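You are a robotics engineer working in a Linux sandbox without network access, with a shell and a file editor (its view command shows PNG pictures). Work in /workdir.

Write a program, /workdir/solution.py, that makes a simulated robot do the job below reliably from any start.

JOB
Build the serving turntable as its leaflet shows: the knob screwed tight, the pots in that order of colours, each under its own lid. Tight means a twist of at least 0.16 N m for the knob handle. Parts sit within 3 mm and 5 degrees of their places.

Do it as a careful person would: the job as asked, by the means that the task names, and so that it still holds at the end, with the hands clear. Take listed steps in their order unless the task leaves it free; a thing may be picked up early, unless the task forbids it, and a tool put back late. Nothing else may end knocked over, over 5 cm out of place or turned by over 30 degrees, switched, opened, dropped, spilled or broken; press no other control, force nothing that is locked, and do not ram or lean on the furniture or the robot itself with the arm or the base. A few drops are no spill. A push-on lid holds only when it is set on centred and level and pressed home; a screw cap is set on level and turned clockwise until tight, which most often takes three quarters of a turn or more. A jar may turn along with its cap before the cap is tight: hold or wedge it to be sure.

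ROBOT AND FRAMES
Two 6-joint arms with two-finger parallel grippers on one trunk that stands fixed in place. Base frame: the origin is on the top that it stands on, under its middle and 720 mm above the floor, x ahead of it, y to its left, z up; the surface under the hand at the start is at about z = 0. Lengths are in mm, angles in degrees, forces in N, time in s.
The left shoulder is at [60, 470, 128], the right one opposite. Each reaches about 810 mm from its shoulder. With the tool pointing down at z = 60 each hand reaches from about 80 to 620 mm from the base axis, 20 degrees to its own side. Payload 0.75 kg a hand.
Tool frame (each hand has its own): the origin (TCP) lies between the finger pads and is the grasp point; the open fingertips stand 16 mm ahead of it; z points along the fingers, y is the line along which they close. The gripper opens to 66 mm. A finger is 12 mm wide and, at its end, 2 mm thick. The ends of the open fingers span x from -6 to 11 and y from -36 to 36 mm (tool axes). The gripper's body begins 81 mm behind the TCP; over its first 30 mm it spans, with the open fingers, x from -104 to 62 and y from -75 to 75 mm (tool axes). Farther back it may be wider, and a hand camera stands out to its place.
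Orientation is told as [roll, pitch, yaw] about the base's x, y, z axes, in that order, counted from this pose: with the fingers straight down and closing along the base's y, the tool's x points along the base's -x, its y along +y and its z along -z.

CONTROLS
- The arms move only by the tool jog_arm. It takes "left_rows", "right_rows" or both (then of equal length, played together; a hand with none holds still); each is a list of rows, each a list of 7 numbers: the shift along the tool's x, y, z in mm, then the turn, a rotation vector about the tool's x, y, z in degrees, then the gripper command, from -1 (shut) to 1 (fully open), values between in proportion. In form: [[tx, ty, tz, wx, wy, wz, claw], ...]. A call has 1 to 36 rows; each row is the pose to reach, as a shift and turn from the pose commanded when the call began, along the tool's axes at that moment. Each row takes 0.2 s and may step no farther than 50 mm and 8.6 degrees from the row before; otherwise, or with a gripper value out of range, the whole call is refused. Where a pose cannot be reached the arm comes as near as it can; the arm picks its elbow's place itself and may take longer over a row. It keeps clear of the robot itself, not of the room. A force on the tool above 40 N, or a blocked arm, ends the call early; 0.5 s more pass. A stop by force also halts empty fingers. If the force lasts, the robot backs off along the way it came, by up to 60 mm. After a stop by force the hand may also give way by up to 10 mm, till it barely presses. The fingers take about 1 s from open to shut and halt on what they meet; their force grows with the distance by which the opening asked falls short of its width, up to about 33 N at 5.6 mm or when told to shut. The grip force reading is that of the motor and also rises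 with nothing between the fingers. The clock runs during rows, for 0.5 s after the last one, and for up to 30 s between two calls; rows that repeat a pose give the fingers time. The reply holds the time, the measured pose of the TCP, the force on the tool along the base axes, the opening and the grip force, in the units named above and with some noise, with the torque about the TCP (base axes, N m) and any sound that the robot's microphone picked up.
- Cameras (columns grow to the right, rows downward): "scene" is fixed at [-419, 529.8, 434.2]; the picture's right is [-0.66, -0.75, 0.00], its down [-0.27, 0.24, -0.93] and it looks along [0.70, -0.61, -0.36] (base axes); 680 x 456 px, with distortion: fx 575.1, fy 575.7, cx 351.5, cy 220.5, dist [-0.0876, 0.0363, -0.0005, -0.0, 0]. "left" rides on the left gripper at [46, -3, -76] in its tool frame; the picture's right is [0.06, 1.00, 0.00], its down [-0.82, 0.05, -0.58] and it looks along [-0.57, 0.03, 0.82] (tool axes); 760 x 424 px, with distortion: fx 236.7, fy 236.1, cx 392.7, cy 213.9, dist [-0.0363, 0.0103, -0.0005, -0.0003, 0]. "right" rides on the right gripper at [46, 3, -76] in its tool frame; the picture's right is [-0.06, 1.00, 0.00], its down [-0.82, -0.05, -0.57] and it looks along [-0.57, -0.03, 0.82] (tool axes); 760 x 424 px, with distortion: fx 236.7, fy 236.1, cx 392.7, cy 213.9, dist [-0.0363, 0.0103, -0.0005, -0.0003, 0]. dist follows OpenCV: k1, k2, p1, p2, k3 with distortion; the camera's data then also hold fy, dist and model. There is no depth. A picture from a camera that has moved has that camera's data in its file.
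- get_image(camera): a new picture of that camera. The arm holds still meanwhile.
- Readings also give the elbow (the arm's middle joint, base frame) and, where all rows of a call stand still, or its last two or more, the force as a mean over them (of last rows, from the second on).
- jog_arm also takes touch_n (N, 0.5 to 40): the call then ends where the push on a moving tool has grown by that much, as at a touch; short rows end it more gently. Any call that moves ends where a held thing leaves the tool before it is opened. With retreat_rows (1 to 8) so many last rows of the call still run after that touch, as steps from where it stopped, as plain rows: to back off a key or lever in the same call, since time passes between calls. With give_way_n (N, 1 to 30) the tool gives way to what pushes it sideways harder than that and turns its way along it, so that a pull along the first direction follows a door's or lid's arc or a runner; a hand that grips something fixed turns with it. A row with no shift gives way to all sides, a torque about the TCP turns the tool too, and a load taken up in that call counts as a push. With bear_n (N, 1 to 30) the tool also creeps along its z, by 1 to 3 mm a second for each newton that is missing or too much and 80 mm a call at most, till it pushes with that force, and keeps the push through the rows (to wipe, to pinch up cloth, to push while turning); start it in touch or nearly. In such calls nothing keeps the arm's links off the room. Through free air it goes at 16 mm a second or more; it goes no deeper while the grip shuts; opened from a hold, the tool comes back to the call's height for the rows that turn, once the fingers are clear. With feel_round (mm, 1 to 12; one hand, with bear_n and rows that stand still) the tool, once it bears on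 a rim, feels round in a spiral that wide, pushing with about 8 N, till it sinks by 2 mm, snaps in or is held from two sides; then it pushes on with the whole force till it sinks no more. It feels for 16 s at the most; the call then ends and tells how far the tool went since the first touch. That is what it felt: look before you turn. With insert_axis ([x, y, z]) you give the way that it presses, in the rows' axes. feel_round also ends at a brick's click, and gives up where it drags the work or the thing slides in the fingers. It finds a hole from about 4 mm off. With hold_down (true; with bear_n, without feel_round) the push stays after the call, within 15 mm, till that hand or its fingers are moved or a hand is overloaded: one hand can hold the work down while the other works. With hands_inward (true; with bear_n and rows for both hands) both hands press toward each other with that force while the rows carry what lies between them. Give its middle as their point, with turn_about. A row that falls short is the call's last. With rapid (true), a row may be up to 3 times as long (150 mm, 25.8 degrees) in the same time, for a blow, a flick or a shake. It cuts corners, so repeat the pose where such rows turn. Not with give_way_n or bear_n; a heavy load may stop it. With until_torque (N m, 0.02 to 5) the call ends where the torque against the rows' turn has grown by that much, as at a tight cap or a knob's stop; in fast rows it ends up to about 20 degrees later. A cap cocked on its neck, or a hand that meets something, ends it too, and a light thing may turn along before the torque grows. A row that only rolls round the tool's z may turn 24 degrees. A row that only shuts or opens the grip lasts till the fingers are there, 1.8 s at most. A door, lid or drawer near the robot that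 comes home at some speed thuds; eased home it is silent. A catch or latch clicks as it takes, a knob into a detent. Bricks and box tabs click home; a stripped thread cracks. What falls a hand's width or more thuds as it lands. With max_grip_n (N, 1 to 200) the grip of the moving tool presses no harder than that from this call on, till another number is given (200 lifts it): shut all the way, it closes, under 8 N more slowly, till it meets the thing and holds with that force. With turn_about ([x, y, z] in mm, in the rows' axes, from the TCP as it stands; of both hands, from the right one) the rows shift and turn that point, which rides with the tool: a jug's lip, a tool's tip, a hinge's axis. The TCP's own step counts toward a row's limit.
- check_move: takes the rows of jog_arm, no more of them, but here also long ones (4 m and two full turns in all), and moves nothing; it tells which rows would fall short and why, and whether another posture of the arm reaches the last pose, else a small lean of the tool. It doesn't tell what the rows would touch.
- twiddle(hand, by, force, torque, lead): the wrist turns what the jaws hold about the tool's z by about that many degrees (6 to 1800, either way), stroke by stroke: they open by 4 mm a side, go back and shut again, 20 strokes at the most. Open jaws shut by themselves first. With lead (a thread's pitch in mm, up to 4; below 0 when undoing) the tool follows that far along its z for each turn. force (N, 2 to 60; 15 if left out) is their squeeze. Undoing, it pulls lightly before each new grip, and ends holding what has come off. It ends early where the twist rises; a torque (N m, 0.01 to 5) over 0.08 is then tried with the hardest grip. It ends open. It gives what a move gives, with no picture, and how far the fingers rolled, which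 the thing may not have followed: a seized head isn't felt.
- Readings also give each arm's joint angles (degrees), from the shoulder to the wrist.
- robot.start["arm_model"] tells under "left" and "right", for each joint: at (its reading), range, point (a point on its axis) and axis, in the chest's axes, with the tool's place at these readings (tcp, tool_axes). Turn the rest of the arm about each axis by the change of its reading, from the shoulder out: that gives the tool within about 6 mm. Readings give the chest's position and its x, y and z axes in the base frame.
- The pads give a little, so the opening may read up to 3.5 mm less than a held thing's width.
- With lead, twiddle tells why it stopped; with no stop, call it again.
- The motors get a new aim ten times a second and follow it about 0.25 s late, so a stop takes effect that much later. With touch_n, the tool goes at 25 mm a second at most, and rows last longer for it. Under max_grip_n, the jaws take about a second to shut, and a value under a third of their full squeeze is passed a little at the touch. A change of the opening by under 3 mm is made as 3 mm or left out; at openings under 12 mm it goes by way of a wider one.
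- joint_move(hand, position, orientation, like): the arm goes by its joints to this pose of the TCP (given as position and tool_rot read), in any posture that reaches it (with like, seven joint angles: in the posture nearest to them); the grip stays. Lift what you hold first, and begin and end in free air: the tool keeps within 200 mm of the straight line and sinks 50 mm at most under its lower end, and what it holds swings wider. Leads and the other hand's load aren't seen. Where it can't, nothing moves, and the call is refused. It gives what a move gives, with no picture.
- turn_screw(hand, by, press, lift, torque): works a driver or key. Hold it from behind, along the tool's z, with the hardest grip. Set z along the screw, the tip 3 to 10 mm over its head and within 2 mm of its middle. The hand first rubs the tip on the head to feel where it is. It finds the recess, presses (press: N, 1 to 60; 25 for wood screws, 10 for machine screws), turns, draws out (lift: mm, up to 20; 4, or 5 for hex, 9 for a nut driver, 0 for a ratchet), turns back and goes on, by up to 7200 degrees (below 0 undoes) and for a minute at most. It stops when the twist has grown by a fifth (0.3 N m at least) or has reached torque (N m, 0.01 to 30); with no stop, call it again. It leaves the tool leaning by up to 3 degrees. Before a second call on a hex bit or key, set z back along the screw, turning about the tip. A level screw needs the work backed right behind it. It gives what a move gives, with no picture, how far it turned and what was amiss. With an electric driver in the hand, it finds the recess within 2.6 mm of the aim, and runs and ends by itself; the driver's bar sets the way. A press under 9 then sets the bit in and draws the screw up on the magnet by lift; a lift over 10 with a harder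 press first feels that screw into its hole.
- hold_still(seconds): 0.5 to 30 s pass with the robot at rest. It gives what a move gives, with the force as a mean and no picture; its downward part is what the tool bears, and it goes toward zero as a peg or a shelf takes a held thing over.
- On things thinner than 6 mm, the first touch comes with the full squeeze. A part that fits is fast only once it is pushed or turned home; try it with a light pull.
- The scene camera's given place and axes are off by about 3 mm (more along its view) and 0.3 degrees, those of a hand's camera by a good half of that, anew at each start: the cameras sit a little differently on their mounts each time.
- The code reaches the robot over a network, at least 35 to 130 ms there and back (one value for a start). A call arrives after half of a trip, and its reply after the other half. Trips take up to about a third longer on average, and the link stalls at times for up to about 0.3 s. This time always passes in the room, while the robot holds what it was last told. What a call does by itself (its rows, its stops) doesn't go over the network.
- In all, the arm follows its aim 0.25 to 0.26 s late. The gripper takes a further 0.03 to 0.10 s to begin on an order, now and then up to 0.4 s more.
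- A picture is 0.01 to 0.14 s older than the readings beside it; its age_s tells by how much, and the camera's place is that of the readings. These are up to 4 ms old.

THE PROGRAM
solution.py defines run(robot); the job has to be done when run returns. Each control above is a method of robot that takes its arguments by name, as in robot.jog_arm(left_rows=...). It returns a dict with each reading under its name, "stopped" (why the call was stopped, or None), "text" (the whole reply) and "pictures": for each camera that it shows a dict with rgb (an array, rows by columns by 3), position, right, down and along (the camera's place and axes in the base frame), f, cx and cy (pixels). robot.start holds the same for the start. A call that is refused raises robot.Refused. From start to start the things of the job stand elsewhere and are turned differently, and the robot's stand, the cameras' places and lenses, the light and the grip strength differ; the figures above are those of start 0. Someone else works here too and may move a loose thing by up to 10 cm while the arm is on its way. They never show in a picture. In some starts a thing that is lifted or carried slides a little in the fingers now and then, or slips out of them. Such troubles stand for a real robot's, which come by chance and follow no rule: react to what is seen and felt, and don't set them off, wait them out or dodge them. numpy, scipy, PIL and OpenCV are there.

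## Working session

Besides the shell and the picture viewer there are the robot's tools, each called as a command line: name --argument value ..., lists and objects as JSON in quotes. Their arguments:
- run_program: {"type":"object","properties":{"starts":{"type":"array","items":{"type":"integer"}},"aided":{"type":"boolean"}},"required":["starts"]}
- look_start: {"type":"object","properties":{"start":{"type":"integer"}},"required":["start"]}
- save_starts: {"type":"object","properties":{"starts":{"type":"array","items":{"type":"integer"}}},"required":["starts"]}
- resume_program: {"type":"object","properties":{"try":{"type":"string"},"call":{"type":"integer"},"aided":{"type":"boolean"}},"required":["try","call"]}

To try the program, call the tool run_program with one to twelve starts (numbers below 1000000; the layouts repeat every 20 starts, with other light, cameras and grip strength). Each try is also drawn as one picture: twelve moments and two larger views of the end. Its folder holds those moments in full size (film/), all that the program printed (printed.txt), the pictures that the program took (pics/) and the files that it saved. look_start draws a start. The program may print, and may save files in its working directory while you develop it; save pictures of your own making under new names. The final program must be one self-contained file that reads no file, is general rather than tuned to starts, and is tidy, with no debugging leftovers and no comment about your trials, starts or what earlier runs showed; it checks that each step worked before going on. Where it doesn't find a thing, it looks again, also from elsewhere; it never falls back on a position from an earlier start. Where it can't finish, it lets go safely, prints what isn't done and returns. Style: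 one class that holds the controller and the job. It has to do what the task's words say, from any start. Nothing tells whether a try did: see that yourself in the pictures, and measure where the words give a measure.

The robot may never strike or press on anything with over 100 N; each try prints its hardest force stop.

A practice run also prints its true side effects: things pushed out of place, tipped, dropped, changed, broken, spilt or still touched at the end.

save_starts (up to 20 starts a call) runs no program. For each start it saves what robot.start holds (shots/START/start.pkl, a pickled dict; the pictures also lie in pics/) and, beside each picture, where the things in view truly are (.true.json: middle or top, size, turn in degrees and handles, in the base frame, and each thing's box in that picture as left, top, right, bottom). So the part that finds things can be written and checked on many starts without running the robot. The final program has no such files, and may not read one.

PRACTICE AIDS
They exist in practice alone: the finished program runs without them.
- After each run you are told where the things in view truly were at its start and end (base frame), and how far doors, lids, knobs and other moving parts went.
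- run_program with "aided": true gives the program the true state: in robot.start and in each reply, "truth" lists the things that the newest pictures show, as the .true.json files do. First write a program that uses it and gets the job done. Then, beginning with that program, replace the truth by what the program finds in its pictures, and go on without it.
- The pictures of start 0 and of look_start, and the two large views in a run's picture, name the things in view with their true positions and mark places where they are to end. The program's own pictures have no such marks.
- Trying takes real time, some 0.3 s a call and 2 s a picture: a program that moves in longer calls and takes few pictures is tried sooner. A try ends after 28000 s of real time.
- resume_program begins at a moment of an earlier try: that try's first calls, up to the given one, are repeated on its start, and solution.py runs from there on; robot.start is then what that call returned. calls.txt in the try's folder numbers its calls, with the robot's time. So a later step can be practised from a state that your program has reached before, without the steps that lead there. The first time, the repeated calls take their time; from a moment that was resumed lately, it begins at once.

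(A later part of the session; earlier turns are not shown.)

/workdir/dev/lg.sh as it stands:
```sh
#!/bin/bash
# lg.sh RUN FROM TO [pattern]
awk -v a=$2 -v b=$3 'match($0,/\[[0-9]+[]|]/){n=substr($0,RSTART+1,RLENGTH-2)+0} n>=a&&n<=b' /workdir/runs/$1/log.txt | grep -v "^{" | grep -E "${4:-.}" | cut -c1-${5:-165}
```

run_program --starts '[2037,2038,2039,2040,2041,2042,2043,2044,2045,2046,2047,2048]'

```text
start 2037: the program ran to its end; ended at 809 s after 580 calls; force stops 0; side effects: none; picture: runs/054_start2037/film.png
truly, at the start (base frame, mm): turntable base middle [285.0, -87.0, 50.0], turned -92.0 degrees; steel ball middle [175.0, 267.0, 21.0], turned -81.0 degrees; steel ball middle [183.0, 215.0, 21.0], turned -81.0 degrees; steel ball middle [191.0, 164.0, 21.0], turned -81.0 degrees; steel ball middle [200.0, 113.0, 21.0], turned -81.0 degrees; steel ball middle [208.0, 62.0, 21.0], turned -81.0 degrees; platter middle [366.0, 191.0, 22.0], turned -89.0 degrees; relish pot middle [400.0, -254.0, 21.0], turned -58.0 degrees; pot lid middle [214.0, -485.0, 16.0], turned -82.0 degrees; relish pot middle [487.0, -285.0, 21.0], turned -92.0 degrees; pot lid middle [170.0, -265.0, 16.0], turned -109.0 degrees; relish pot middle [313.0, -264.0, 21.0], turned -95.0 degrees; pot lid middle [342.0, -495.0, 16.0], turned -93.0 degrees; relish pot middle [568.0, -350.0, 21.0], turned -90.0 degrees; pot lid middle [217.0, -358.0, 16.0], turned -107.0 degrees; relish pot middle [388.0, -377.0, 21.0], turned -90.0 degrees
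truly, at the end (base frame, mm): turntable base middle [284.0, -88.0, 50.0], turned -92.0 degrees; platter middle [283.0, -89.0, 64.0], turned -115.0 degrees; relish pot middle [336.0, -33.0, 73.0], turned -3.0 degrees; pot lid middle [336.0, -33.0, 102.0], turned -19.0 degrees; relish pot middle [246.0, -22.0, 73.0], turned -18.0 degrees; pot lid middle [246.0, -23.0, 102.0], turned -103.0 degrees; relish pot middle [208.0, -102.0, 73.0], turned -107.0 degrees; pot lid middle [207.0, -102.0, 102.0], turned -21.0 degrees; relish pot middle [274.0, -165.0, 73.0], turned -49.0 degrees; pot lid middle [275.0, -164.0, 102.0], turned -88.0 degrees; relish pot middle [355.0, -121.0, 73.0], turned -32.0 degrees; pot lid middle [355.0, -121.0, 102.0], turned -72.0 degrees; knob handle middle [284.0, -88.0, 114.0], turned -113.0 degrees; rosette middle [280.0, 430.0, 8.0], turned -90.0 degrees; rosette middle [220.0, 430.0, 8.0], turned -90.0 degrees; rosette middle [340.0, 430.0, 8.0], turned -90.0 degrees
  [378] jog_arm STOP stopped in row 7 (right hand): the held thing left the tool; the commanded pose is now the measured one
[379] Setback: the red pot has slipped out
The turntable is built.

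start 2038: the program ran to its end; ended at 868 s after 574 calls; force stops 0; side effects: none; picture: runs/054_start2038/film.png
truly, at the start (base frame, mm): turntable base middle [340.0, -5.0, 50.0], turned -86.0 degrees; steel ball middle [195.0, 325.0, 21.0], turned -89.0 degrees; steel ball middle [196.0, 274.0, 21.0], turned -89.0 degrees; steel ball middle [197.0, 222.0, 21.0], turned -89.0 degrees; steel ball middle [198.0, 170.0, 21.0], turned -89.0 degrees; steel ball middle [199.0, 118.0, 21.0], turned -89.0 degrees; steel ball middle [199.0, 66.0, 21.0], turned -89.0 degrees; platter middle [360.0, 259.0, 22.0], turned -86.0 degrees; relish pot middle [405.0, -162.0, 21.0], turned -72.0 degrees; pot lid middle [125.0, -256.0, 16.0], turned -99.0 degrees; relish pot middle [526.0, -174.0, 21.0], turned -80.0 degrees; pot lid middle [117.0, -96.0, 16.0], turned -52.0 degrees; relish pot middle [302.0, -159.0, 21.0], turned -97.0 degrees; pot lid middle [323.0, -394.0, 16.0], turned -104.0 degrees; relish pot middle [484.0, -274.0, 21.0], turned -97.0 degrees; pot lid middle [219.0, -263.0, 16.0], turned -108.0 degrees
truly, at the end (base frame, mm): turntable base middle [337.0, -11.0, 50.0], turned -108.0 degrees; platter middle [336.0, -11.0, 64.0], turned -140.0 degrees; relish pot middle [408.0, 19.0, 73.0], turned 91.0 degrees; pot lid middle [407.0, 19.0, 102.0], turned 27.0 degrees; relish pot middle [330.0, 65.0, 73.0], turned 109.0 degrees; pot lid middle [331.0, 66.0, 102.0], turned 58.0 degrees; relish pot middle [263.0, 7.0, 73.0], turned -138.0 degrees; pot lid middle [262.0, 7.0, 102.0], turned -53.0 degrees; relish pot middle [297.0, -76.0, 73.0], turned -103.0 degrees; pot lid middle [297.0, -76.0, 102.0], turned -103.0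 degrees; relish pot middle [387.0, -68.0, 73.0], turned 72.0 degrees; pot lid middle [387.0, -68.0, 102.0], turned 88.0 degrees; knob handle middle [337.0, -11.0, 114.0], turned 159.0 degrees; ball block middle [195.0, 192.0, 8.0], turned -89.0 degrees; ceiling leaflet middle [589.0, 590.0, 133.0], turned -90.0 degrees
[189] Setback: the platter has shifted in the fingers
The turntable is built.

start 2039: the program ran to its end; ended at 830 s after 578 calls; force stops 0; side effects: none; picture: runs/054_start2039/film.png
truly, at the start (base frame, mm): turntable base middle [367.0, 16.0, 50.0], turned -97.0 degrees; steel ball middle [211.0, 292.0, 21.0], turned -106.0 degrees; steel ball middle [197.0, 242.0, 21.0], turned -106.0 degrees; steel ball middle [183.0, 192.0, 21.0], turned -106.0 degrees; steel ball middle [169.0, 142.0, 21.0], turned -106.0 degrees; steel ball middle [155.0, 92.0, 21.0], turned -106.0 degrees; steel ball middle [141.0, 42.0, 21.0], turned -106.0 degrees; platter middle [370.0, 259.0, 22.0], turned -90.0 degrees; relish pot middle [418.0, -165.0, 21.0], turned -88.0 degrees; pot lid middle [172.0, -358.0, 16.0], turned -122.0 degrees; relish pot middle [490.0, -170.0, 21.0], turned -90.0 degrees; pot lid middle [232.0, -155.0, 16.0], turned -72.0 degrees; relish pot middle [342.0, -148.0, 21.0], turned -89.0 degrees; pot lid middle [265.0, -350.0, 16.0], turned -110.0 degrees; relish pot middle [533.0, -270.0, 21.0], turned -71.0 degrees; pot lid middle [118.0, -145.0, 16.0], turned -120.0 degrees
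truly, at the end (base frame, mm): turntable base middle [306.0, 3.0, 50.0], turned -110.0 degrees; platter middle [305.0, 2.0, 64.0], turned -137.0 degrees; relish pot middle [376.0, 36.0, 73.0], turned 116.0 degrees; pot lid middle [376.0, 36.0, 102.0], turned 117.0 degrees; relish pot middle [296.0, 79.0, 73.0], turned -169.0 degrees; pot lid middle [296.0, 79.0, 102.0], turned 141.0 degrees; relish pot middle [231.0, 19.0, 73.0], turned -177.0 degrees; pot lid middle [231.0, 20.0, 102.0], turned 124.0 degrees; relish pot middle [268.0, -65.0, 73.0], turned -52.0 degrees; pot lid middle [268.0, -65.0, 102.0], turned -137.0 degrees; relish pot middle [359.0, -54.0, 73.0], turned -137.0 degrees; pot lid middle [359.0, -54.0, 102.0], turned -60.0 degrees; knob handle middle [306.0, 3.0, 114.0], turned 12.0 degrees; rosette middle [280.0, 530.0, 8.0], turned -90.0 degrees; rosette middle [220.0, 530.0, 8.0], turned -90.0 degrees; rosette middle [340.0, 530.0, 8.0], turned -90.0 degrees
The turntable is built.

start 2040: the program ran to its end; ended at 888 s after 606 calls; force stops 0; side effects: none; picture: runs/054_start2040/film.png
truly, at the start (base frame, mm): turntable base middle [356.0, -89.0, 50.0], turned -83.0 degrees; steel ball middle [147.0, 332.0, 21.0], turned -87.0 degrees; steel ball middle [150.0, 280.0, 21.0], turned -87.0 degrees; steel ball middle [153.0, 228.0, 21.0], turned -87.0 degrees; steel ball middle [156.0, 176.0, 21.0], turned -87.0 degrees; steel ball middle [159.0, 124.0, 21.0], turned -87.0 degrees; steel ball middle [162.0, 72.0, 21.0], turned -87.0 degrees; platter middle [353.0, 186.0, 22.0], turned -89.0 degrees; relish pot middle [394.0, -267.0, 21.0], turned -108.0 degrees; pot lid middle [119.0, -331.0, 16.0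], turned -123.0 degrees; relish pot middle [551.0, -261.0, 21.0], turned -115.0 degrees; pot lid middle [147.0, -180.0, 16.0], turned -119.0 degrees; relish pot middle [295.0, -285.0, 21.0], turned -97.0 degrees; pot lid middle [296.0, -471.0, 16.0], turned -117.0 degrees; relish pot middle [522.0, -397.0, 21.0], turned -111.0 degrees; pot lid middle [217.0, -317.0, 16.0], turned -87.0 degrees
truly, at the end (base frame, mm): turntable base middle [356.0, -89.0, 50.0], turned -83.0 degrees; platter middle [355.0, -89.0, 64.0], turned -107.0 degrees; relish pot middle [401.0, -26.0, 73.0], turned -176.0 degrees; pot lid middle [401.0, -26.0, 102.0], turned 164.0 degrees; relish pot middle [309.0, -26.0, 73.0], turned 14.0 degrees; pot lid middle [309.0, -26.0, 102.0], turned 159.0 degrees; relish pot middle [282.0, -114.0, 73.0], turned -76.0 degrees; pot lid middle [283.0, -115.0, 102.0], turned -138.0 degrees; relish pot middle [356.0, -166.0, 73.0], turned -77.0 degrees; pot lid middle [356.0, -166.0, 102.0], turned -159.0 degrees; relish pot middle [429.0, -112.0, 73.0], turned -78.0 degrees; pot lid middle [429.0, -112.0, 102.0], turned -65.0 degrees; knob handle middle [356.0, -89.0, 114.0], turned -150.0 degrees; rosette middle [280.0, 430.0, 8.0], turned -90.0 degrees; rosette middle [220.0, 430.0, 8.0], turned -90.0 degrees; rosette middle [340.0, 430.0, 8.0], turned -90.0 degrees
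The turntable is built.

start 2041: the program ran to its end; ended at 822 s after 582 calls; force stops 0; side effects: none; picture: runs/054_start2041/film.png
truly, at the start (base frame, mm): turntable base middle [343.0, -9.0, 50.0], turned -100.0 degrees; steel ball middle [148.0, 328.0, 21.0], turned -84.0 degrees; steel ball middle [153.0, 276.0, 21.0], turned -84.0 degrees; steel ball middle [159.0, 225.0, 21.0], turned -84.0 degrees; steel ball middle [164.0, 173.0, 21.0], turned -84.0 degrees; steel ball middle [170.0, 121.0, 21.0], turned -84.0 degrees; steel ball middle [176.0, 70.0, 21.0], turned -84.0 degrees; platter middle [358.0, 283.0, 22.0], turned -97.0 degrees; relish pot middle [410.0, -177.0, 21.0], turned -81.0 degrees; pot lid middle [153.0, -366.0, 16.0], turned -86.0 degrees; relish pot middle [536.0, -142.0, 21.0], turned -73.0 degrees; pot lid middle [154.0, -120.0, 16.0], turned -97.0 degrees; relish pot middle [323.0, -178.0, 21.0], turned -81.0 degrees; pot lid middle [375.0, -346.0, 16.0], turned -98.0 degrees; relish pot middle [504.0, -266.0, 21.0], turned -91.0 degrees; pot lid middle [177.0, -230.0, 16.0], turned -60.0 degrees
truly, at the end (base frame, mm): turntable base middle [334.0, -12.0, 50.0], turned 173.0 degrees; platter middle [334.0, -11.0, 64.0], turned 145.0 degrees; relish pot middle [409.0, 13.0, 73.0], turned 43.0 degrees; pot lid middle [409.0, 13.0, 102.0], turned 70.0 degrees; relish pot middle [333.0, 65.0, 73.0], turned 49.0 degrees; pot lid middle [333.0, 65.0, 102.0], turned 12.0 degrees; relish pot middle [261.0, 11.0, 73.0], turned -36.0 degrees; pot lid middle [261.0, 11.0, 102.0], turned -52.0 degrees; relish pot middle [291.0, -75.0, 73.0], turned -49.0 degrees; pot lid middle [290.0, -75.0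, 102.0], turned -65.0 degrees; relish pot middle [382.0, -73.0, 73.0], turned -59.0 degrees; pot lid middle [382.0, -72.0, 102.0], turned 85.0 degrees; knob handle middle [334.0, -12.0, 114.0], turned -14.0 degrees; rosette middle [280.0, 530.0, 8.0], turned -90.0 degrees; rosette middle [220.0, 530.0, 8.0], turned -90.0 degrees; rosette middle [340.0, 530.0, 8.0], turned -90.0 degrees
[199] Setback: the platter is not where it was
  [500] jog_arm STOP stopped in row 5 (right hand): the held thing left the tool; the commanded pose is now the measured one
[501] Setback: the white lid has slipped out
The turntable is built.

start 2042: the program ran to its end; ended at 801 s after 539 calls; force stops 0; side effects: none; picture: runs/054_start2042/film.png
truly, at the start (base frame, mm): turntable base middle [317.0, -62.0, 50.0], turned -90.0 degrees; steel ball middle [166.0, 349.0, 21.0], turned -88.0 degrees; steel ball middle [168.0, 297.0, 21.0], turned -88.0 degrees; steel ball middle [169.0, 245.0, 21.0], turned -88.0 degrees; steel ball middle [170.0, 193.0, 21.0], turned -88.0 degrees; steel ball middle [172.0, 141.0, 21.0], turned -88.0 degrees; steel ball middle [173.0, 89.0, 21.0], turned -88.0 degrees; platter middle [346.0, 252.0, 22.0], turned -78.0 degrees; relish pot middle [403.0, -227.0, 21.0], turned -107.0 degrees; pot lid middle [97.0, -290.0, 16.0], turned -112.0 degrees; relish pot middle [508.0, -231.0, 21.0], turned -89.0 degrees; pot lid middle [145.0, -124.0, 16.0], turned -67.0 degrees; relish pot middle [296.0, -218.0, 21.0], turned -83.0 degrees; pot lid middle [348.0, -412.0, 16.0], turned -113.0 degrees; relish pot middle [522.0, -345.0, 21.0], turned -78.0 degrees; pot lid middle [219.0, -350.0, 16.0], turned -104.0 degrees
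truly, at the end (base frame, mm): turntable base middle [317.0, -62.0, 50.0], turned -90.0 degrees; platter middle [317.0, -60.0, 64.0], turned 117.0 degrees; relish pot middle [329.0, -137.0, 73.0], turned -130.0 degrees; pot lid middle [328.0, -136.0, 102.0], turned 153.0 degrees; relish pot middle [393.0, -74.0, 73.0], turned 131.0 degrees; pot lid middle [393.0, -74.0, 102.0], turned -73.0 degrees; relish pot middle [352.0, 8.0, 73.0], turned 139.0 degrees; pot lid middle [352.0, 7.0, 102.0], turned -127.0 degrees; relish pot middle [263.0, -6.0, 73.0], turned -178.0 degrees; pot lid middle [262.0, -5.0, 102.0], turned -146.0 degrees; relish pot middle [248.0, -95.0, 73.0], turned 138.0 degrees; pot lid middle [248.0, -95.0, 102.0], turned -146.0 degrees; knob handle middle [317.0, -62.0, 114.0], turned -145.0 degrees; ceiling beam middle [320.0, 541.0, 15.0], turned 0.0 degrees; rosette middle [400.0, 480.0, 8.0], turned -90.0 degrees; ball block middle [171.0, 219.0, 8.0], turned -88.0 degrees
The turntable is built.

start 2043: the program ran to its end; ended at 773 s after 520 calls; force stops 0; side effects: none; picture: runs/054_start2043/film.png
truly, at the start (base frame, mm): turntable base middle [351.0, -13.0, 50.0], turned -93.0 degrees; steel ball middle [186.0, 310.0, 21.0], turned -93.0 degrees; steel ball middle [184.0, 258.0, 21.0], turned -93.0 degrees; steel ball middle [181.0, 206.0, 21.0], turned -93.0 degrees; steel ball middle [178.0, 154.0, 21.0], turned -93.0 degrees; steel ball middle [176.0, 102.0, 21.0], turned -93.0 degrees; platter middle [352.0, 272.0, 22.0], turned -82.0 degrees; relish pot middle [411.0, -179.0, 21.0], turned -99.0 degrees; pot lid middle [111.0, -326.0, 16.0], turned -105.0 degrees; relish pot middle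 [500.0, -179.0, 21.0], turned -95.0 degrees; pot lid middle [190.0, -109.0, 16.0], turned -85.0 degrees; relish pot middle [326.0, -176.0, 21.0], turned -94.0 degrees; pot lid middle [238.0, -375.0, 16.0], turned -105.0 degrees; relish pot middle [590.0, -197.0, 21.0], turned -115.0 degrees; pot lid middle [231.0, -272.0, 16.0], turned -85.0 degrees; relish pot middle [435.0, -261.0, 21.0], turned -80.0 degrees
truly, at the end (base frame, mm): turntable base middle [345.0, -21.0, 50.0], turned -113.0 degrees; platter middle [345.0, -22.0, 64.0], turned -136.0 degrees; relish pot middle [415.0, 13.0, 73.0], turned 156.0 degrees; pot lid middle [415.0, 14.0, 102.0], turned 118.0 degrees; relish pot middle [335.0, 55.0, 73.0], turned 117.0 degrees; pot lid middle [334.0, 54.0, 102.0], turned 142.0 degrees; relish pot middle [270.0, -6.0, 73.0], turned -128.0 degrees; pot lid middle [270.0, -7.0, 102.0], turned 141.0 degrees; relish pot middle [310.0, -88.0, 73.0], turned -107.0 degrees; pot lid middle [311.0, -88.0, 102.0], turned -78.0 degrees; relish pot middle [399.0, -77.0, 73.0], turned -128.0 degrees; pot lid middle [400.0, -77.0, 102.0], turned -79.0 degrees; knob handle middle [345.0, -21.0, 114.0], turned -16.0 degrees; rosette middle [280.0, 530.0, 8.0], turned -90.0 degrees; rosette middle [220.0, 530.0, 8.0], turned -90.0 degrees; rosette middle [340.0, 530.0, 8.0], turned -90.0 degrees
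The turntable is built.

start 2044: the program ran to its end; ended at 797 s after 528 calls; force stops 0; side effects: none; picture: runs/054_start2044/film.png
truly, at the start (base frame, mm): turntable base middle [341.0, -70.0, 50.0], turned -89.0 degrees; steel ball middle [168.0, 356.0, 21.0], turned -83.0 degrees; steel ball middle [174.0, 304.0, 21.0], turned -83.0 degrees; steel ball middle [180.0, 252.0, 21.0], turned -83.0 degrees; steel ball middle [186.0, 201.0, 21.0], turned -83.0 degrees; steel ball middle [192.0, 149.0, 21.0], turned -83.0 degrees; steel ball middle [198.0, 97.0, 21.0], turned -83.0 degrees; platter middle [359.0, 209.0, 22.0], turned -85.0 degrees; relish pot middle [395.0, -224.0, 21.0], turned -73.0 degrees; pot lid middle [200.0, -405.0, 16.0], turned -112.0 degrees; relish pot middle [490.0, -220.0, 21.0], turned -90.0 degrees; pot lid middle [92.0, -113.0, 16.0], turned -92.0 degrees; relish pot middle [304.0, -219.0, 21.0], turned -97.0 degrees; pot lid middle [384.0, -421.0, 16.0], turned -121.0 degrees; relish pot middle [507.0, -294.0, 21.0], turned -89.0 degrees; pot lid middle [219.0, -243.0, 16.0], turned -121.0 degrees
truly, at the end (base frame, mm): turntable base middle [341.0, -70.0, 50.0], turned -89.0 degrees; platter middle [341.0, -71.0, 64.0], turned -107.0 degrees; relish pot middle [385.0, -6.0, 73.0], turned -65.0 degrees; pot lid middle [385.0, -6.0, 102.0], turned -23.0 degrees; relish pot middle [294.0, -9.0, 73.0], turned -147.0 degrees; pot lid middle [293.0, -9.0, 102.0], turned -114.0 degrees; relish pot middle [269.0, -95.0, 73.0], turned -102.0 degrees; pot lid middle [268.0, -95.0, 102.0], turned 2.0 degrees; relish pot middle [344.0, -146.0, 73.0], turned -11.0 degrees; pot lid middle [344.0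, -147.0, 102.0], turned -48.0 degrees; relish pot middle [415.0, -90.0, 73.0], turned -82.0 degrees; pot lid middle [415.0, -90.0, 102.0], turned 4.0 degrees; knob handle middle [341.0, -70.0, 114.0], turned 179.0 degrees; rosette middle [280.0, 480.0, 8.0], turned -90.0 degrees; rosette middle [220.0, 480.0, 8.0], turned -90.0 degrees; rosette middle [340.0, 480.0, 8.0], turned -90.0 degrees
The turntable is built.

start 2045: the program ran to its end; ended at 779 s after 517 calls; force stops 0; side effects: none; picture: runs/054_start2045/film.png
truly, at the start (base frame, mm): turntable base middle [322.0, 10.0, 50.0], turned -94.0 degrees; steel ball middle [108.0, 308.0, 21.0], turned -87.0 degrees; steel ball middle [111.0, 256.0, 21.0], turned -87.0 degrees; steel ball middle [114.0, 204.0, 21.0], turned -87.0 degrees; steel ball middle [117.0, 152.0, 21.0], turned -87.0 degrees; steel ball middle [120.0, 100.0, 21.0], turned -87.0 degrees; steel ball middle [123.0, 48.0, 21.0], turned -87.0 degrees; platter middle [279.0, 255.0, 22.0], turned -91.0 degrees; relish pot middle [387.0, -148.0, 21.0], turned -93.0 degrees; pot lid middle [186.0, -351.0, 16.0], turned -69.0 degrees; relish pot middle [467.0, -186.0, 21.0], turned -94.0 degrees; pot lid middle [124.0, -151.0, 16.0], turned -55.0 degrees; relish pot middle [306.0, -179.0, 21.0], turned -74.0 degrees; pot lid middle [402.0, -382.0, 16.0], turned -105.0 degrees; relish pot middle [604.0, -213.0, 21.0], turned -55.0 degrees; pot lid middle [126.0, -246.0, 16.0], turned -97.0 degrees
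truly, at the end (base frame, mm): turntable base middle [259.0, -9.0, 50.0], turned -97.0 degrees; platter middle [258.0, -10.0, 64.0], turned -107.0 degrees; relish pot middle [303.0, 55.0, 73.0], turned -99.0 degrees; pot lid middle [303.0, 55.0, 102.0], turned -133.0 degrees; relish pot middle [213.0, 53.0, 73.0], turned 155.0 degrees; pot lid middle [213.0, 53.0, 102.0], turned -160.0 degrees; relish pot middle [186.0, -34.0, 73.0], turned -79.0 degrees; pot lid middle [186.0, -34.0, 102.0], turned -158.0 degrees; relish pot middle [258.0, -86.0, 73.0], turned -14.0 degrees; pot lid middle [258.0, -86.0, 102.0], turned -107.0 degrees; relish pot middle [333.0, -32.0, 73.0], turned -83.0 degrees; pot lid middle [333.0, -33.0, 102.0], turned -83.0 degrees; knob handle middle [259.0, -9.0, 114.0], turned -176.0 degrees; rosette middle [220.0, 530.0, 8.0], turned -90.0 degrees; ceiling beam middle [320.0, 591.0, 15.0], turned 0.0 degrees; ceiling beam middle [320.0, 644.0, 15.0], turned 0.0 degrees
The turntable is built.

start 2046: the program ran to its end; ended at 873 s after 571 calls; force stops 0; side effects: none; picture: runs/054_start2046/film.png
truly, at the start (base frame, mm): turntable base middle [331.0, -21.0, 50.0], turned -93.0 degrees; steel ball middle [135.0, 362.0, 21.0], turned -103.0 degrees; steel ball middle [123.0, 312.0, 21.0], turned -103.0 degrees; steel ball middle [112.0, 261.0, 21.0], turned -103.0 degrees; steel ball middle [100.0, 210.0, 21.0], turned -103.0 degrees; steel ball middle [89.0, 160.0, 21.0], turned -103.0 degrees; steel ball middle [77.0, 109.0, 21.0], turned -103.0 degrees; platter middle [345.0, 291.0, 22.0], turned -101.0 degrees; relish pot middle [415.0, -185.0, 21.0], turned -95.0 degrees; relish pot middle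 [493.0, -172.0, 21.0], turned -88.0 degrees; pot lid middle [118.0, -140.0, 16.0], turned -77.0 degrees; relish pot middle [297.0, -178.0, 21.0], turned -99.0 degrees; pot lid middle [225.0, -376.0, 16.0], turned -81.0 degrees; relish pot middle [527.0, -271.0, 21.0], turned -98.0 degrees; pot lid middle [209.0, -284.0, 16.0], turned -107.0 degrees; relish pot middle [427.0, -274.0, 21.0], turned -110.0 degrees
truly, at the end (base frame, mm): turntable base middle [328.0, -23.0, 50.0], turned -92.0 degrees; platter middle [327.0, -23.0, 64.0], turned -130.0 degrees; relish pot middle [393.0, 18.0, 73.0], turned -94.0 degrees; pot lid middle [392.0, 18.0, 102.0], turned 119.0 degrees; relish pot middle [311.0, 53.0, 73.0], turned 145.0 degrees; pot lid middle [311.0, 53.0, 102.0], turned 144.0 degrees; relish pot middle [252.0, -15.0, 73.0], turned -133.0 degrees; pot lid middle [252.0, -15.0, 102.0], turned 178.0 degrees; relish pot middle [299.0, -94.0, 73.0], turned -65.0 degrees; pot lid middle [299.0, -94.0, 102.0], turned -101.0 degrees; relish pot middle [386.0, -72.0, 73.0], turned -129.0 degrees; pot lid middle [386.0, -73.0, 102.0], turned -97.0 degrees; knob handle middle [328.0, -23.0, 114.0], turned -165.0 degrees; rosette middle [280.0, 530.0, 8.0], turned -90.0 degrees; rosette middle [220.0, 530.0, 8.0], turned -90.0 degrees; rosette middle [340.0, 530.0, 8.0], turned -90.0 degrees
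  [359] jog_arm STOP stopped in row 6 (right hand): the held thing left the tool; the commanded pose is now the measured one
[360] Setback: the yellow pot has slipped out
The turntable is built.

start 2047: the program ran to its end; ended at 907 s after 607 calls; force stops 0; side effects: none; picture: runs/054_start2047/film.png
truly, at the start (base frame, mm): turntable base middle [345.0, 4.0, 50.0], turned -80.0 degrees; steel ball middle [92.0, 324.0, 21.0], turned -75.0 degrees; steel ball middle [105.0, 274.0, 21.0], turned -75.0 degrees; steel ball middle [119.0, 224.0, 21.0], turned -75.0 degrees; steel ball middle [133.0, 174.0, 21.0], turned -75.0 degrees; steel ball middle [147.0, 124.0, 21.0], turned -75.0 degrees; steel ball middle [161.0, 74.0, 21.0], turned -75.0 degrees; platter middle [334.0, 270.0, 22.0], turned -95.0 degrees; relish pot middle [401.0, -177.0, 21.0], turned -84.0 degrees; pot lid middle [142.0, -361.0, 16.0], turned -94.0 degrees; relish pot middle [526.0, -144.0, 21.0], turned -88.0 degrees; pot lid middle [123.0, -46.0, 16.0], turned -114.0 degrees; relish pot middle [303.0, -159.0, 21.0], turned -96.0 degrees; pot lid middle [236.0, -365.0, 16.0], turned -57.0 degrees; relish pot middle [516.0, -251.0, 21.0], turned -124.0 degrees; pot lid middle [142.0, -169.0, 16.0], turned -128.0 degrees
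truly, at the end (base frame, mm): turntable base middle [322.0, -12.0, 50.0], turned -87.0 degrees; platter middle [323.0, -12.0, 64.0], turned -62.0 degrees; relish pot middle [309.0, 64.0, 73.0], turned 127.0 degrees; pot lid middle [310.0, 63.0, 102.0], turned 123.0 degrees; relish pot middle [247.0, 1.0, 73.0], turned 105.0 degrees; pot lid middle [246.0, 1.0, 102.0], turned 72.0 degrees; relish pot middle [288.0, -81.0, 73.0], turned -71.0 degrees; pot lid middle [288.0, -81.0, 102.0], turned -29.0 degrees; relish pot middle [377.0, -64.0, 73.0], turned -13.0 degrees; pot lid middle [376.0, -64.0, 102.0], turned -151.0 degrees; relish pot middle [391.0, 23.0, 73.0], turned 31.0 degrees; pot lid middle [391.0, 24.0, 102.0], turned 157.0 degrees; knob handle middle [322.0, -12.0, 114.0], turned 18.0 degrees; rosette middle [280.0, 530.0, 8.0], turned -90.0 degrees; rosette middle [220.0, 530.0, 8.0], turned -90.0 degrees; ceiling beam middle [320.0, 591.0, 15.0], turned 0.0 degrees
[201] Setback: the platter is not where it was
The turntable is built.

start 2048: the program ran to its end; ended at 779 s after 533 calls; force stops 0; side effects: none; picture: runs/054_start2048/film.png
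truly, at the start (base frame, mm): turntable base middle [305.0, -5.0, 50.0], turned -77.0 degrees; steel ball middle [194.0, 442.0, 21.0], turned -92.0 degrees; steel ball middle [192.0, 390.0, 21.0], turned -92.0 degrees; steel ball middle [190.0, 338.0, 21.0], turned -92.0 degrees; steel ball middle [188.0, 286.0, 21.0], turned -92.0 degrees; steel ball middle [186.0, 234.0, 21.0], turned -92.0 degrees; steel ball middle [184.0, 182.0, 21.0], turned -92.0 degrees; platter middle [357.0, 284.0, 22.0], turned -92.0 degrees; relish pot middle [412.0, -176.0, 21.0], turned -88.0 degrees; pot lid middle [93.0, -288.0, 16.0], turned -110.0 degrees; relish pot middle [523.0, -180.0, 21.0], turned -84.0 degrees; pot lid middle [241.0, -186.0, 16.0], turned -87.0 degrees; relish pot middle [325.0, -181.0, 21.0], turned -85.0 degrees; pot lid middle [284.0, -372.0, 16.0], turned -91.0 degrees; relish pot middle [605.0, -177.0, 21.0], turned -103.0 degrees; pot lid middle [222.0, -280.0, 16.0], turned -66.0 degrees
truly, at the end (base frame, mm): turntable base middle [301.0, -9.0, 50.0], turned 174.0 degrees; platter middle [299.0, -8.0, 64.0], turned 158.0 degrees; relish pot middle [366.0, 31.0, 73.0], turned 128.0 degrees; pot lid middle [366.0, 32.0, 102.0], turned 108.0 degrees; relish pot middle [282.0, 66.0, 73.0], turned -46.0 degrees; pot lid middle [283.0, 66.0, 102.0], turned 144.0 degrees; relish pot middle [225.0, -3.0, 73.0], turned -150.0 degrees; pot lid middle [224.0, -3.0, 102.0], turned 162.0 degrees; relish pot middle [273.0, -80.0, 73.0], turned -39.0 degrees; pot lid middle [273.0, -81.0, 102.0], turned -54.0 degrees; relish pot middle [359.0, -59.0, 73.0], turned -47.0 degrees; pot lid middle [358.0, -59.0, 102.0], turned -90.0 degrees; knob handle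 middle [301.0, -9.0, 114.0], turned 136.0 degrees; ball block middle [188.0, 311.0, 8.0], turned -92.0 degrees; rosette middle [280.0, 530.0, 8.0], turned -90.0 degrees; rosette middle [220.0, 530.0, 8.0], turned -90.0 degrees
The turntable is built.
```

```bash
cd /workdir/dev; python dg.py 054 | cut -c1-200 | head -70; ./lg.sh 054_start2041 190 204 '' 170; ./lg.sh 054_start2047 192 206 '' 170
```

```text
054_start2037 | 78:search 36 ; 378:STOP the held thing left the tool ; 379:!the red pot has slipped out ; 387:search 6
   ins ['243:knob s1'] refused 0 []
   twist . . . . . . . * |50 0.22 True j6 6 z 140 ff 32.1 |26  False j6 32 z 140 ff 32.2
   grip []
054_start2038 | 68:search 26 ; 189:!the platter has shifted in the fingers ; 198:search 3
   ins ['417:blue pot s2'] refused 0 []
   twist . . . . . . . * |50 0.22 True j6 4 z 139 ff 26.4 |24  False j6 28 z 139 ff 26.1
   grip ['458:red lid[0.4, 0.1, 3.7, -0.4, -0.3]']
054_start2039 | 81:search 39
   ins ['277:knob s1'] refused 0 []
   twist . . . . . . . * |50 0.22 True j6 5 z 137 ff 33.2 |25  False j6 28 z 137 ff 32.7
   grip []
054_start2040 | 87:search 45
   ins ['266:knob s1 FAIL'] refused 0 []
   twist . . . . . . . * |50 0.22 True j6 3 z 139 ff 33.0 |23  False j6 26 z 138 ff 33.5
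   grip []
054_start2041 | 81:search 39 ; 199:!the platter is not where it was ; 206:search 6 ; 500:STOP the held thing left the tool ; 501:!the white lid has slipped out ; 509:search 6
   ins ['245:knob s1'] refused 9 ['485', '510']
   twist . . . . . . . * |50 0.22 True j6 2 z 138 ff 26.6 |22  False j6 24 z 138 ff 26.1
   grip []
054_start2042 | 81:search 39
   ins [] refused 0 []
   twist . . . . . . . * |50 0.22 True j6 8 z 137 ff 29.5 |28  False j6 36 z 137 ff 30.2
   grip []
054_start2043 | 87:search 45
   ins [] refused 0 []
   twist . . . . . . . * |50 0.22 True j6 4 z 137 ff 28.4 |24  False j6 27 z 137 ff 29.5
   grip []
054_start2044 | 71:search 29
   ins [] refused 0 []
   twist . . . . . . . * |50 0.22 True j6 4 z 138 ff 26.0 |24  False j6 28 z 138 ff 26.0
   grip []
054_start2045 | 102:search 42
   ins [] refused 0 []
   twist . . . . . . . * |50 0.22 True j6 5 z 138 ff 33.2 |25  False j6 28 z 138 ff 33.1
   grip []
054_start2046 | 87:search 45 ; 359:STOP the held thing left the tool ; 360:!the yellow pot has slipped out ; 368:search 6
   ins ['222:platter s1', '426:white pot s2 FAIL'] refused 4 ['168']
   twist . . . . . . . * |50 0.22 True j6 5 z 137 ff 33.3 |25  False j6 28 z 137 ff 32.9
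   grip ['396:yellow pot[0.1, 0.4, -5.0, 0.6, -0.2]', '423:white pot[0.6, -0.3, -3.5, -0.7, -0.6]']
054_start2047 | 81:search 39 ; 201:!the platter is not where it was ; 208:search 6
   ins ['264:knob s1', '508:blue lid s1', '533:white lid s2 FAIL'] refused 2 ['515']
   twist . . . . . . . * |50 0.22 True j6 6 z 138 ff 28.8 |26  False j6 32 z 137 ff 29.0
   grip ['527:white lid[0.5, 2.6, 4.5, 1.2, -0.3]']
054_start2048 | 84:search 42
   ins ['235:knob s1'] refused 4 ['172']
   twist . . . . . . . * |50 0.22 True j6 13 z 138 ff 22.3 |33  False j6 47 z 137 ff 22.1
   grip []
[192|249s] look left [336.2  -4.6 155.2]
[192|249s]   see base [344.4 -16.1   0.4] seen 0.50 sup 0.95 like 0.59 tilt 0.1 d=[ 0.5 -0.5  0.4]
[193|249s] look left [336.2  -4.5 155.1]
[193|249s]   see base [344.3 -16.    0.3] seen 0.52 sup 0.95 like 0.60 tilt 0.1 d=[ 0.  -0.   0.3]
[193|249s]   see ball [400.4 -65.8  22. ] seen 1.00 sup 0.68 like 0.89 tilt 0.0 d=[-0.6 -1.   0. ]
[193|249s]   see ball [331.4 -89.3  22. ] seen 1.00 sup 0.64 like 0.88 tilt 0.0 d=[ 1.1  0.3 -0. ]
[193|249s]   see ball [415.3  13.4  22. ] seen 0.67 sup 0.70 like 0.61 tilt 0.0 d=[0.3 4.6 0. ]
[193|249s]   see ball [358.2  57.   22. ] seen 1.00 sup 0.87 like 0.86 tilt 0.0 d=[ 0.  -0.7  0. ]
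[193|249s]   see ball [273.3 -40.3  22.1] seen 1.00 sup 0.87 like 0.84 tilt 0.0 d=[-0.1  0.3  0.1]
[193|249s]   see ball [288.   32.3  22. ] seen 1.00 sup 0.79 like 0.82 tilt 0.0 d=[ 0.6 -0.8  0. ]
[196|253s] look left [364.9 275.4  73.4]
[196|253s]   see platter none
[199|257s] look left [365.  275.1 143.4]
[199|257s]   see platter none
[199|257s] SETBACK the platter is not where it was
=== STEP 200 placed 6 real 268
[203|260s] look left [363.4 277.2 161.4]
[203|260s]   see base none
[203|260s]   see platter none
[203|260s]   FIND platter [330.8 339.9   0.7] seen 1.24 sup 0.88 like 0.70 tilt 0.2
[203|260s]   see red pot none
[203|260s]   see green pot none
[203|260s]   see yellow pot none
[203|260s]   see blue pot none
[203|260s]   see white pot none
[203|260s]   see red lid none
[203|260s]   see green lid none
[203|260s]   see yellow lid none
[203|260s]   see blue lid none
[203|260s]   see white lid none
[203|260s]   see knob none
[194|259s] look left [348.1   6.9 153. ]
[194|259s]   see base [346.9   6.2  -0.5] seen 0.47 sup 0.94 like 0.64 tilt 0.1 d=[-0.8  0.1 -0.5]
[195|259s] look left [348.2   6.9 153.1]
[195|259s]   see base [347.1   6.2  -0.4] seen 0.46 sup 0.94 like 0.64 tilt 0.1 d=[ 0.   0.  -0.4]
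[195|259s]   see ball [419.  -21.1  22. ] seen 1.00 sup 0.68 like 0.88 tilt 0.0 d=[ 1.3 -1.6 -0. ]
[195|259s]   see ball [290.5 -41.7  22. ] seen 1.00 sup 0.83 like 0.84 tilt 0.0 d=[0.8 0.3 0. ]
[195|259s]   see ball [404.1  53.3  22. ] seen 1.00 sup 0.83 like 0.85 tilt 0.0 d=[-0.5 -1.   0. ]
[195|259s]   see ball [362.6 -68.   22. ] seen 1.00 sup 0.60 like 0.79 tilt 0.0 d=[ 2.5 -0.3  0. ]
[195|259s]   see ball [277.5  31.   22. ] seen 1.00 sup 0.72 like 0.84 tilt 0.0 d=[ 0.8 -0.9 -0. ]
[195|259s]   see ball [334.   78.9  22. ] seen 0.71 sup 0.77 like 0.84 tilt 0.0 d=[-0.2 -1.2  0. ]
[198|264s] look left [338.3 273.1  70.5]
[198|264s]   see platter none
[201|267s] look left [338.1 274.3 139.9]
[201|267s]   see platter none
[201|267s] SETBACK the platter is not where it was
=== STEP 202 placed 6 real 273
[205|271s] look left [335.7 276.6 160.3]
[205|271s]   see base none
[205|271s]   see platter none
[205|271s]   FIND platter [326.8 351.6  -0.3] seen 1.26 sup 0.86 like 0.74 tilt 0.1
[205|271s]   see red pot none
[205|271s]   see green pot none
[205|271s]   see yellow pot none
[205|271s]   see blue pot none
[205|271s]   see white pot none
[205|271s]   see red lid none
[205|271s]   see green lid none
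[205|271s]   see yellow lid none
[205|271s]   see blue lid none
[205|271s]   see white lid none
[205|271s]   see knob none
```

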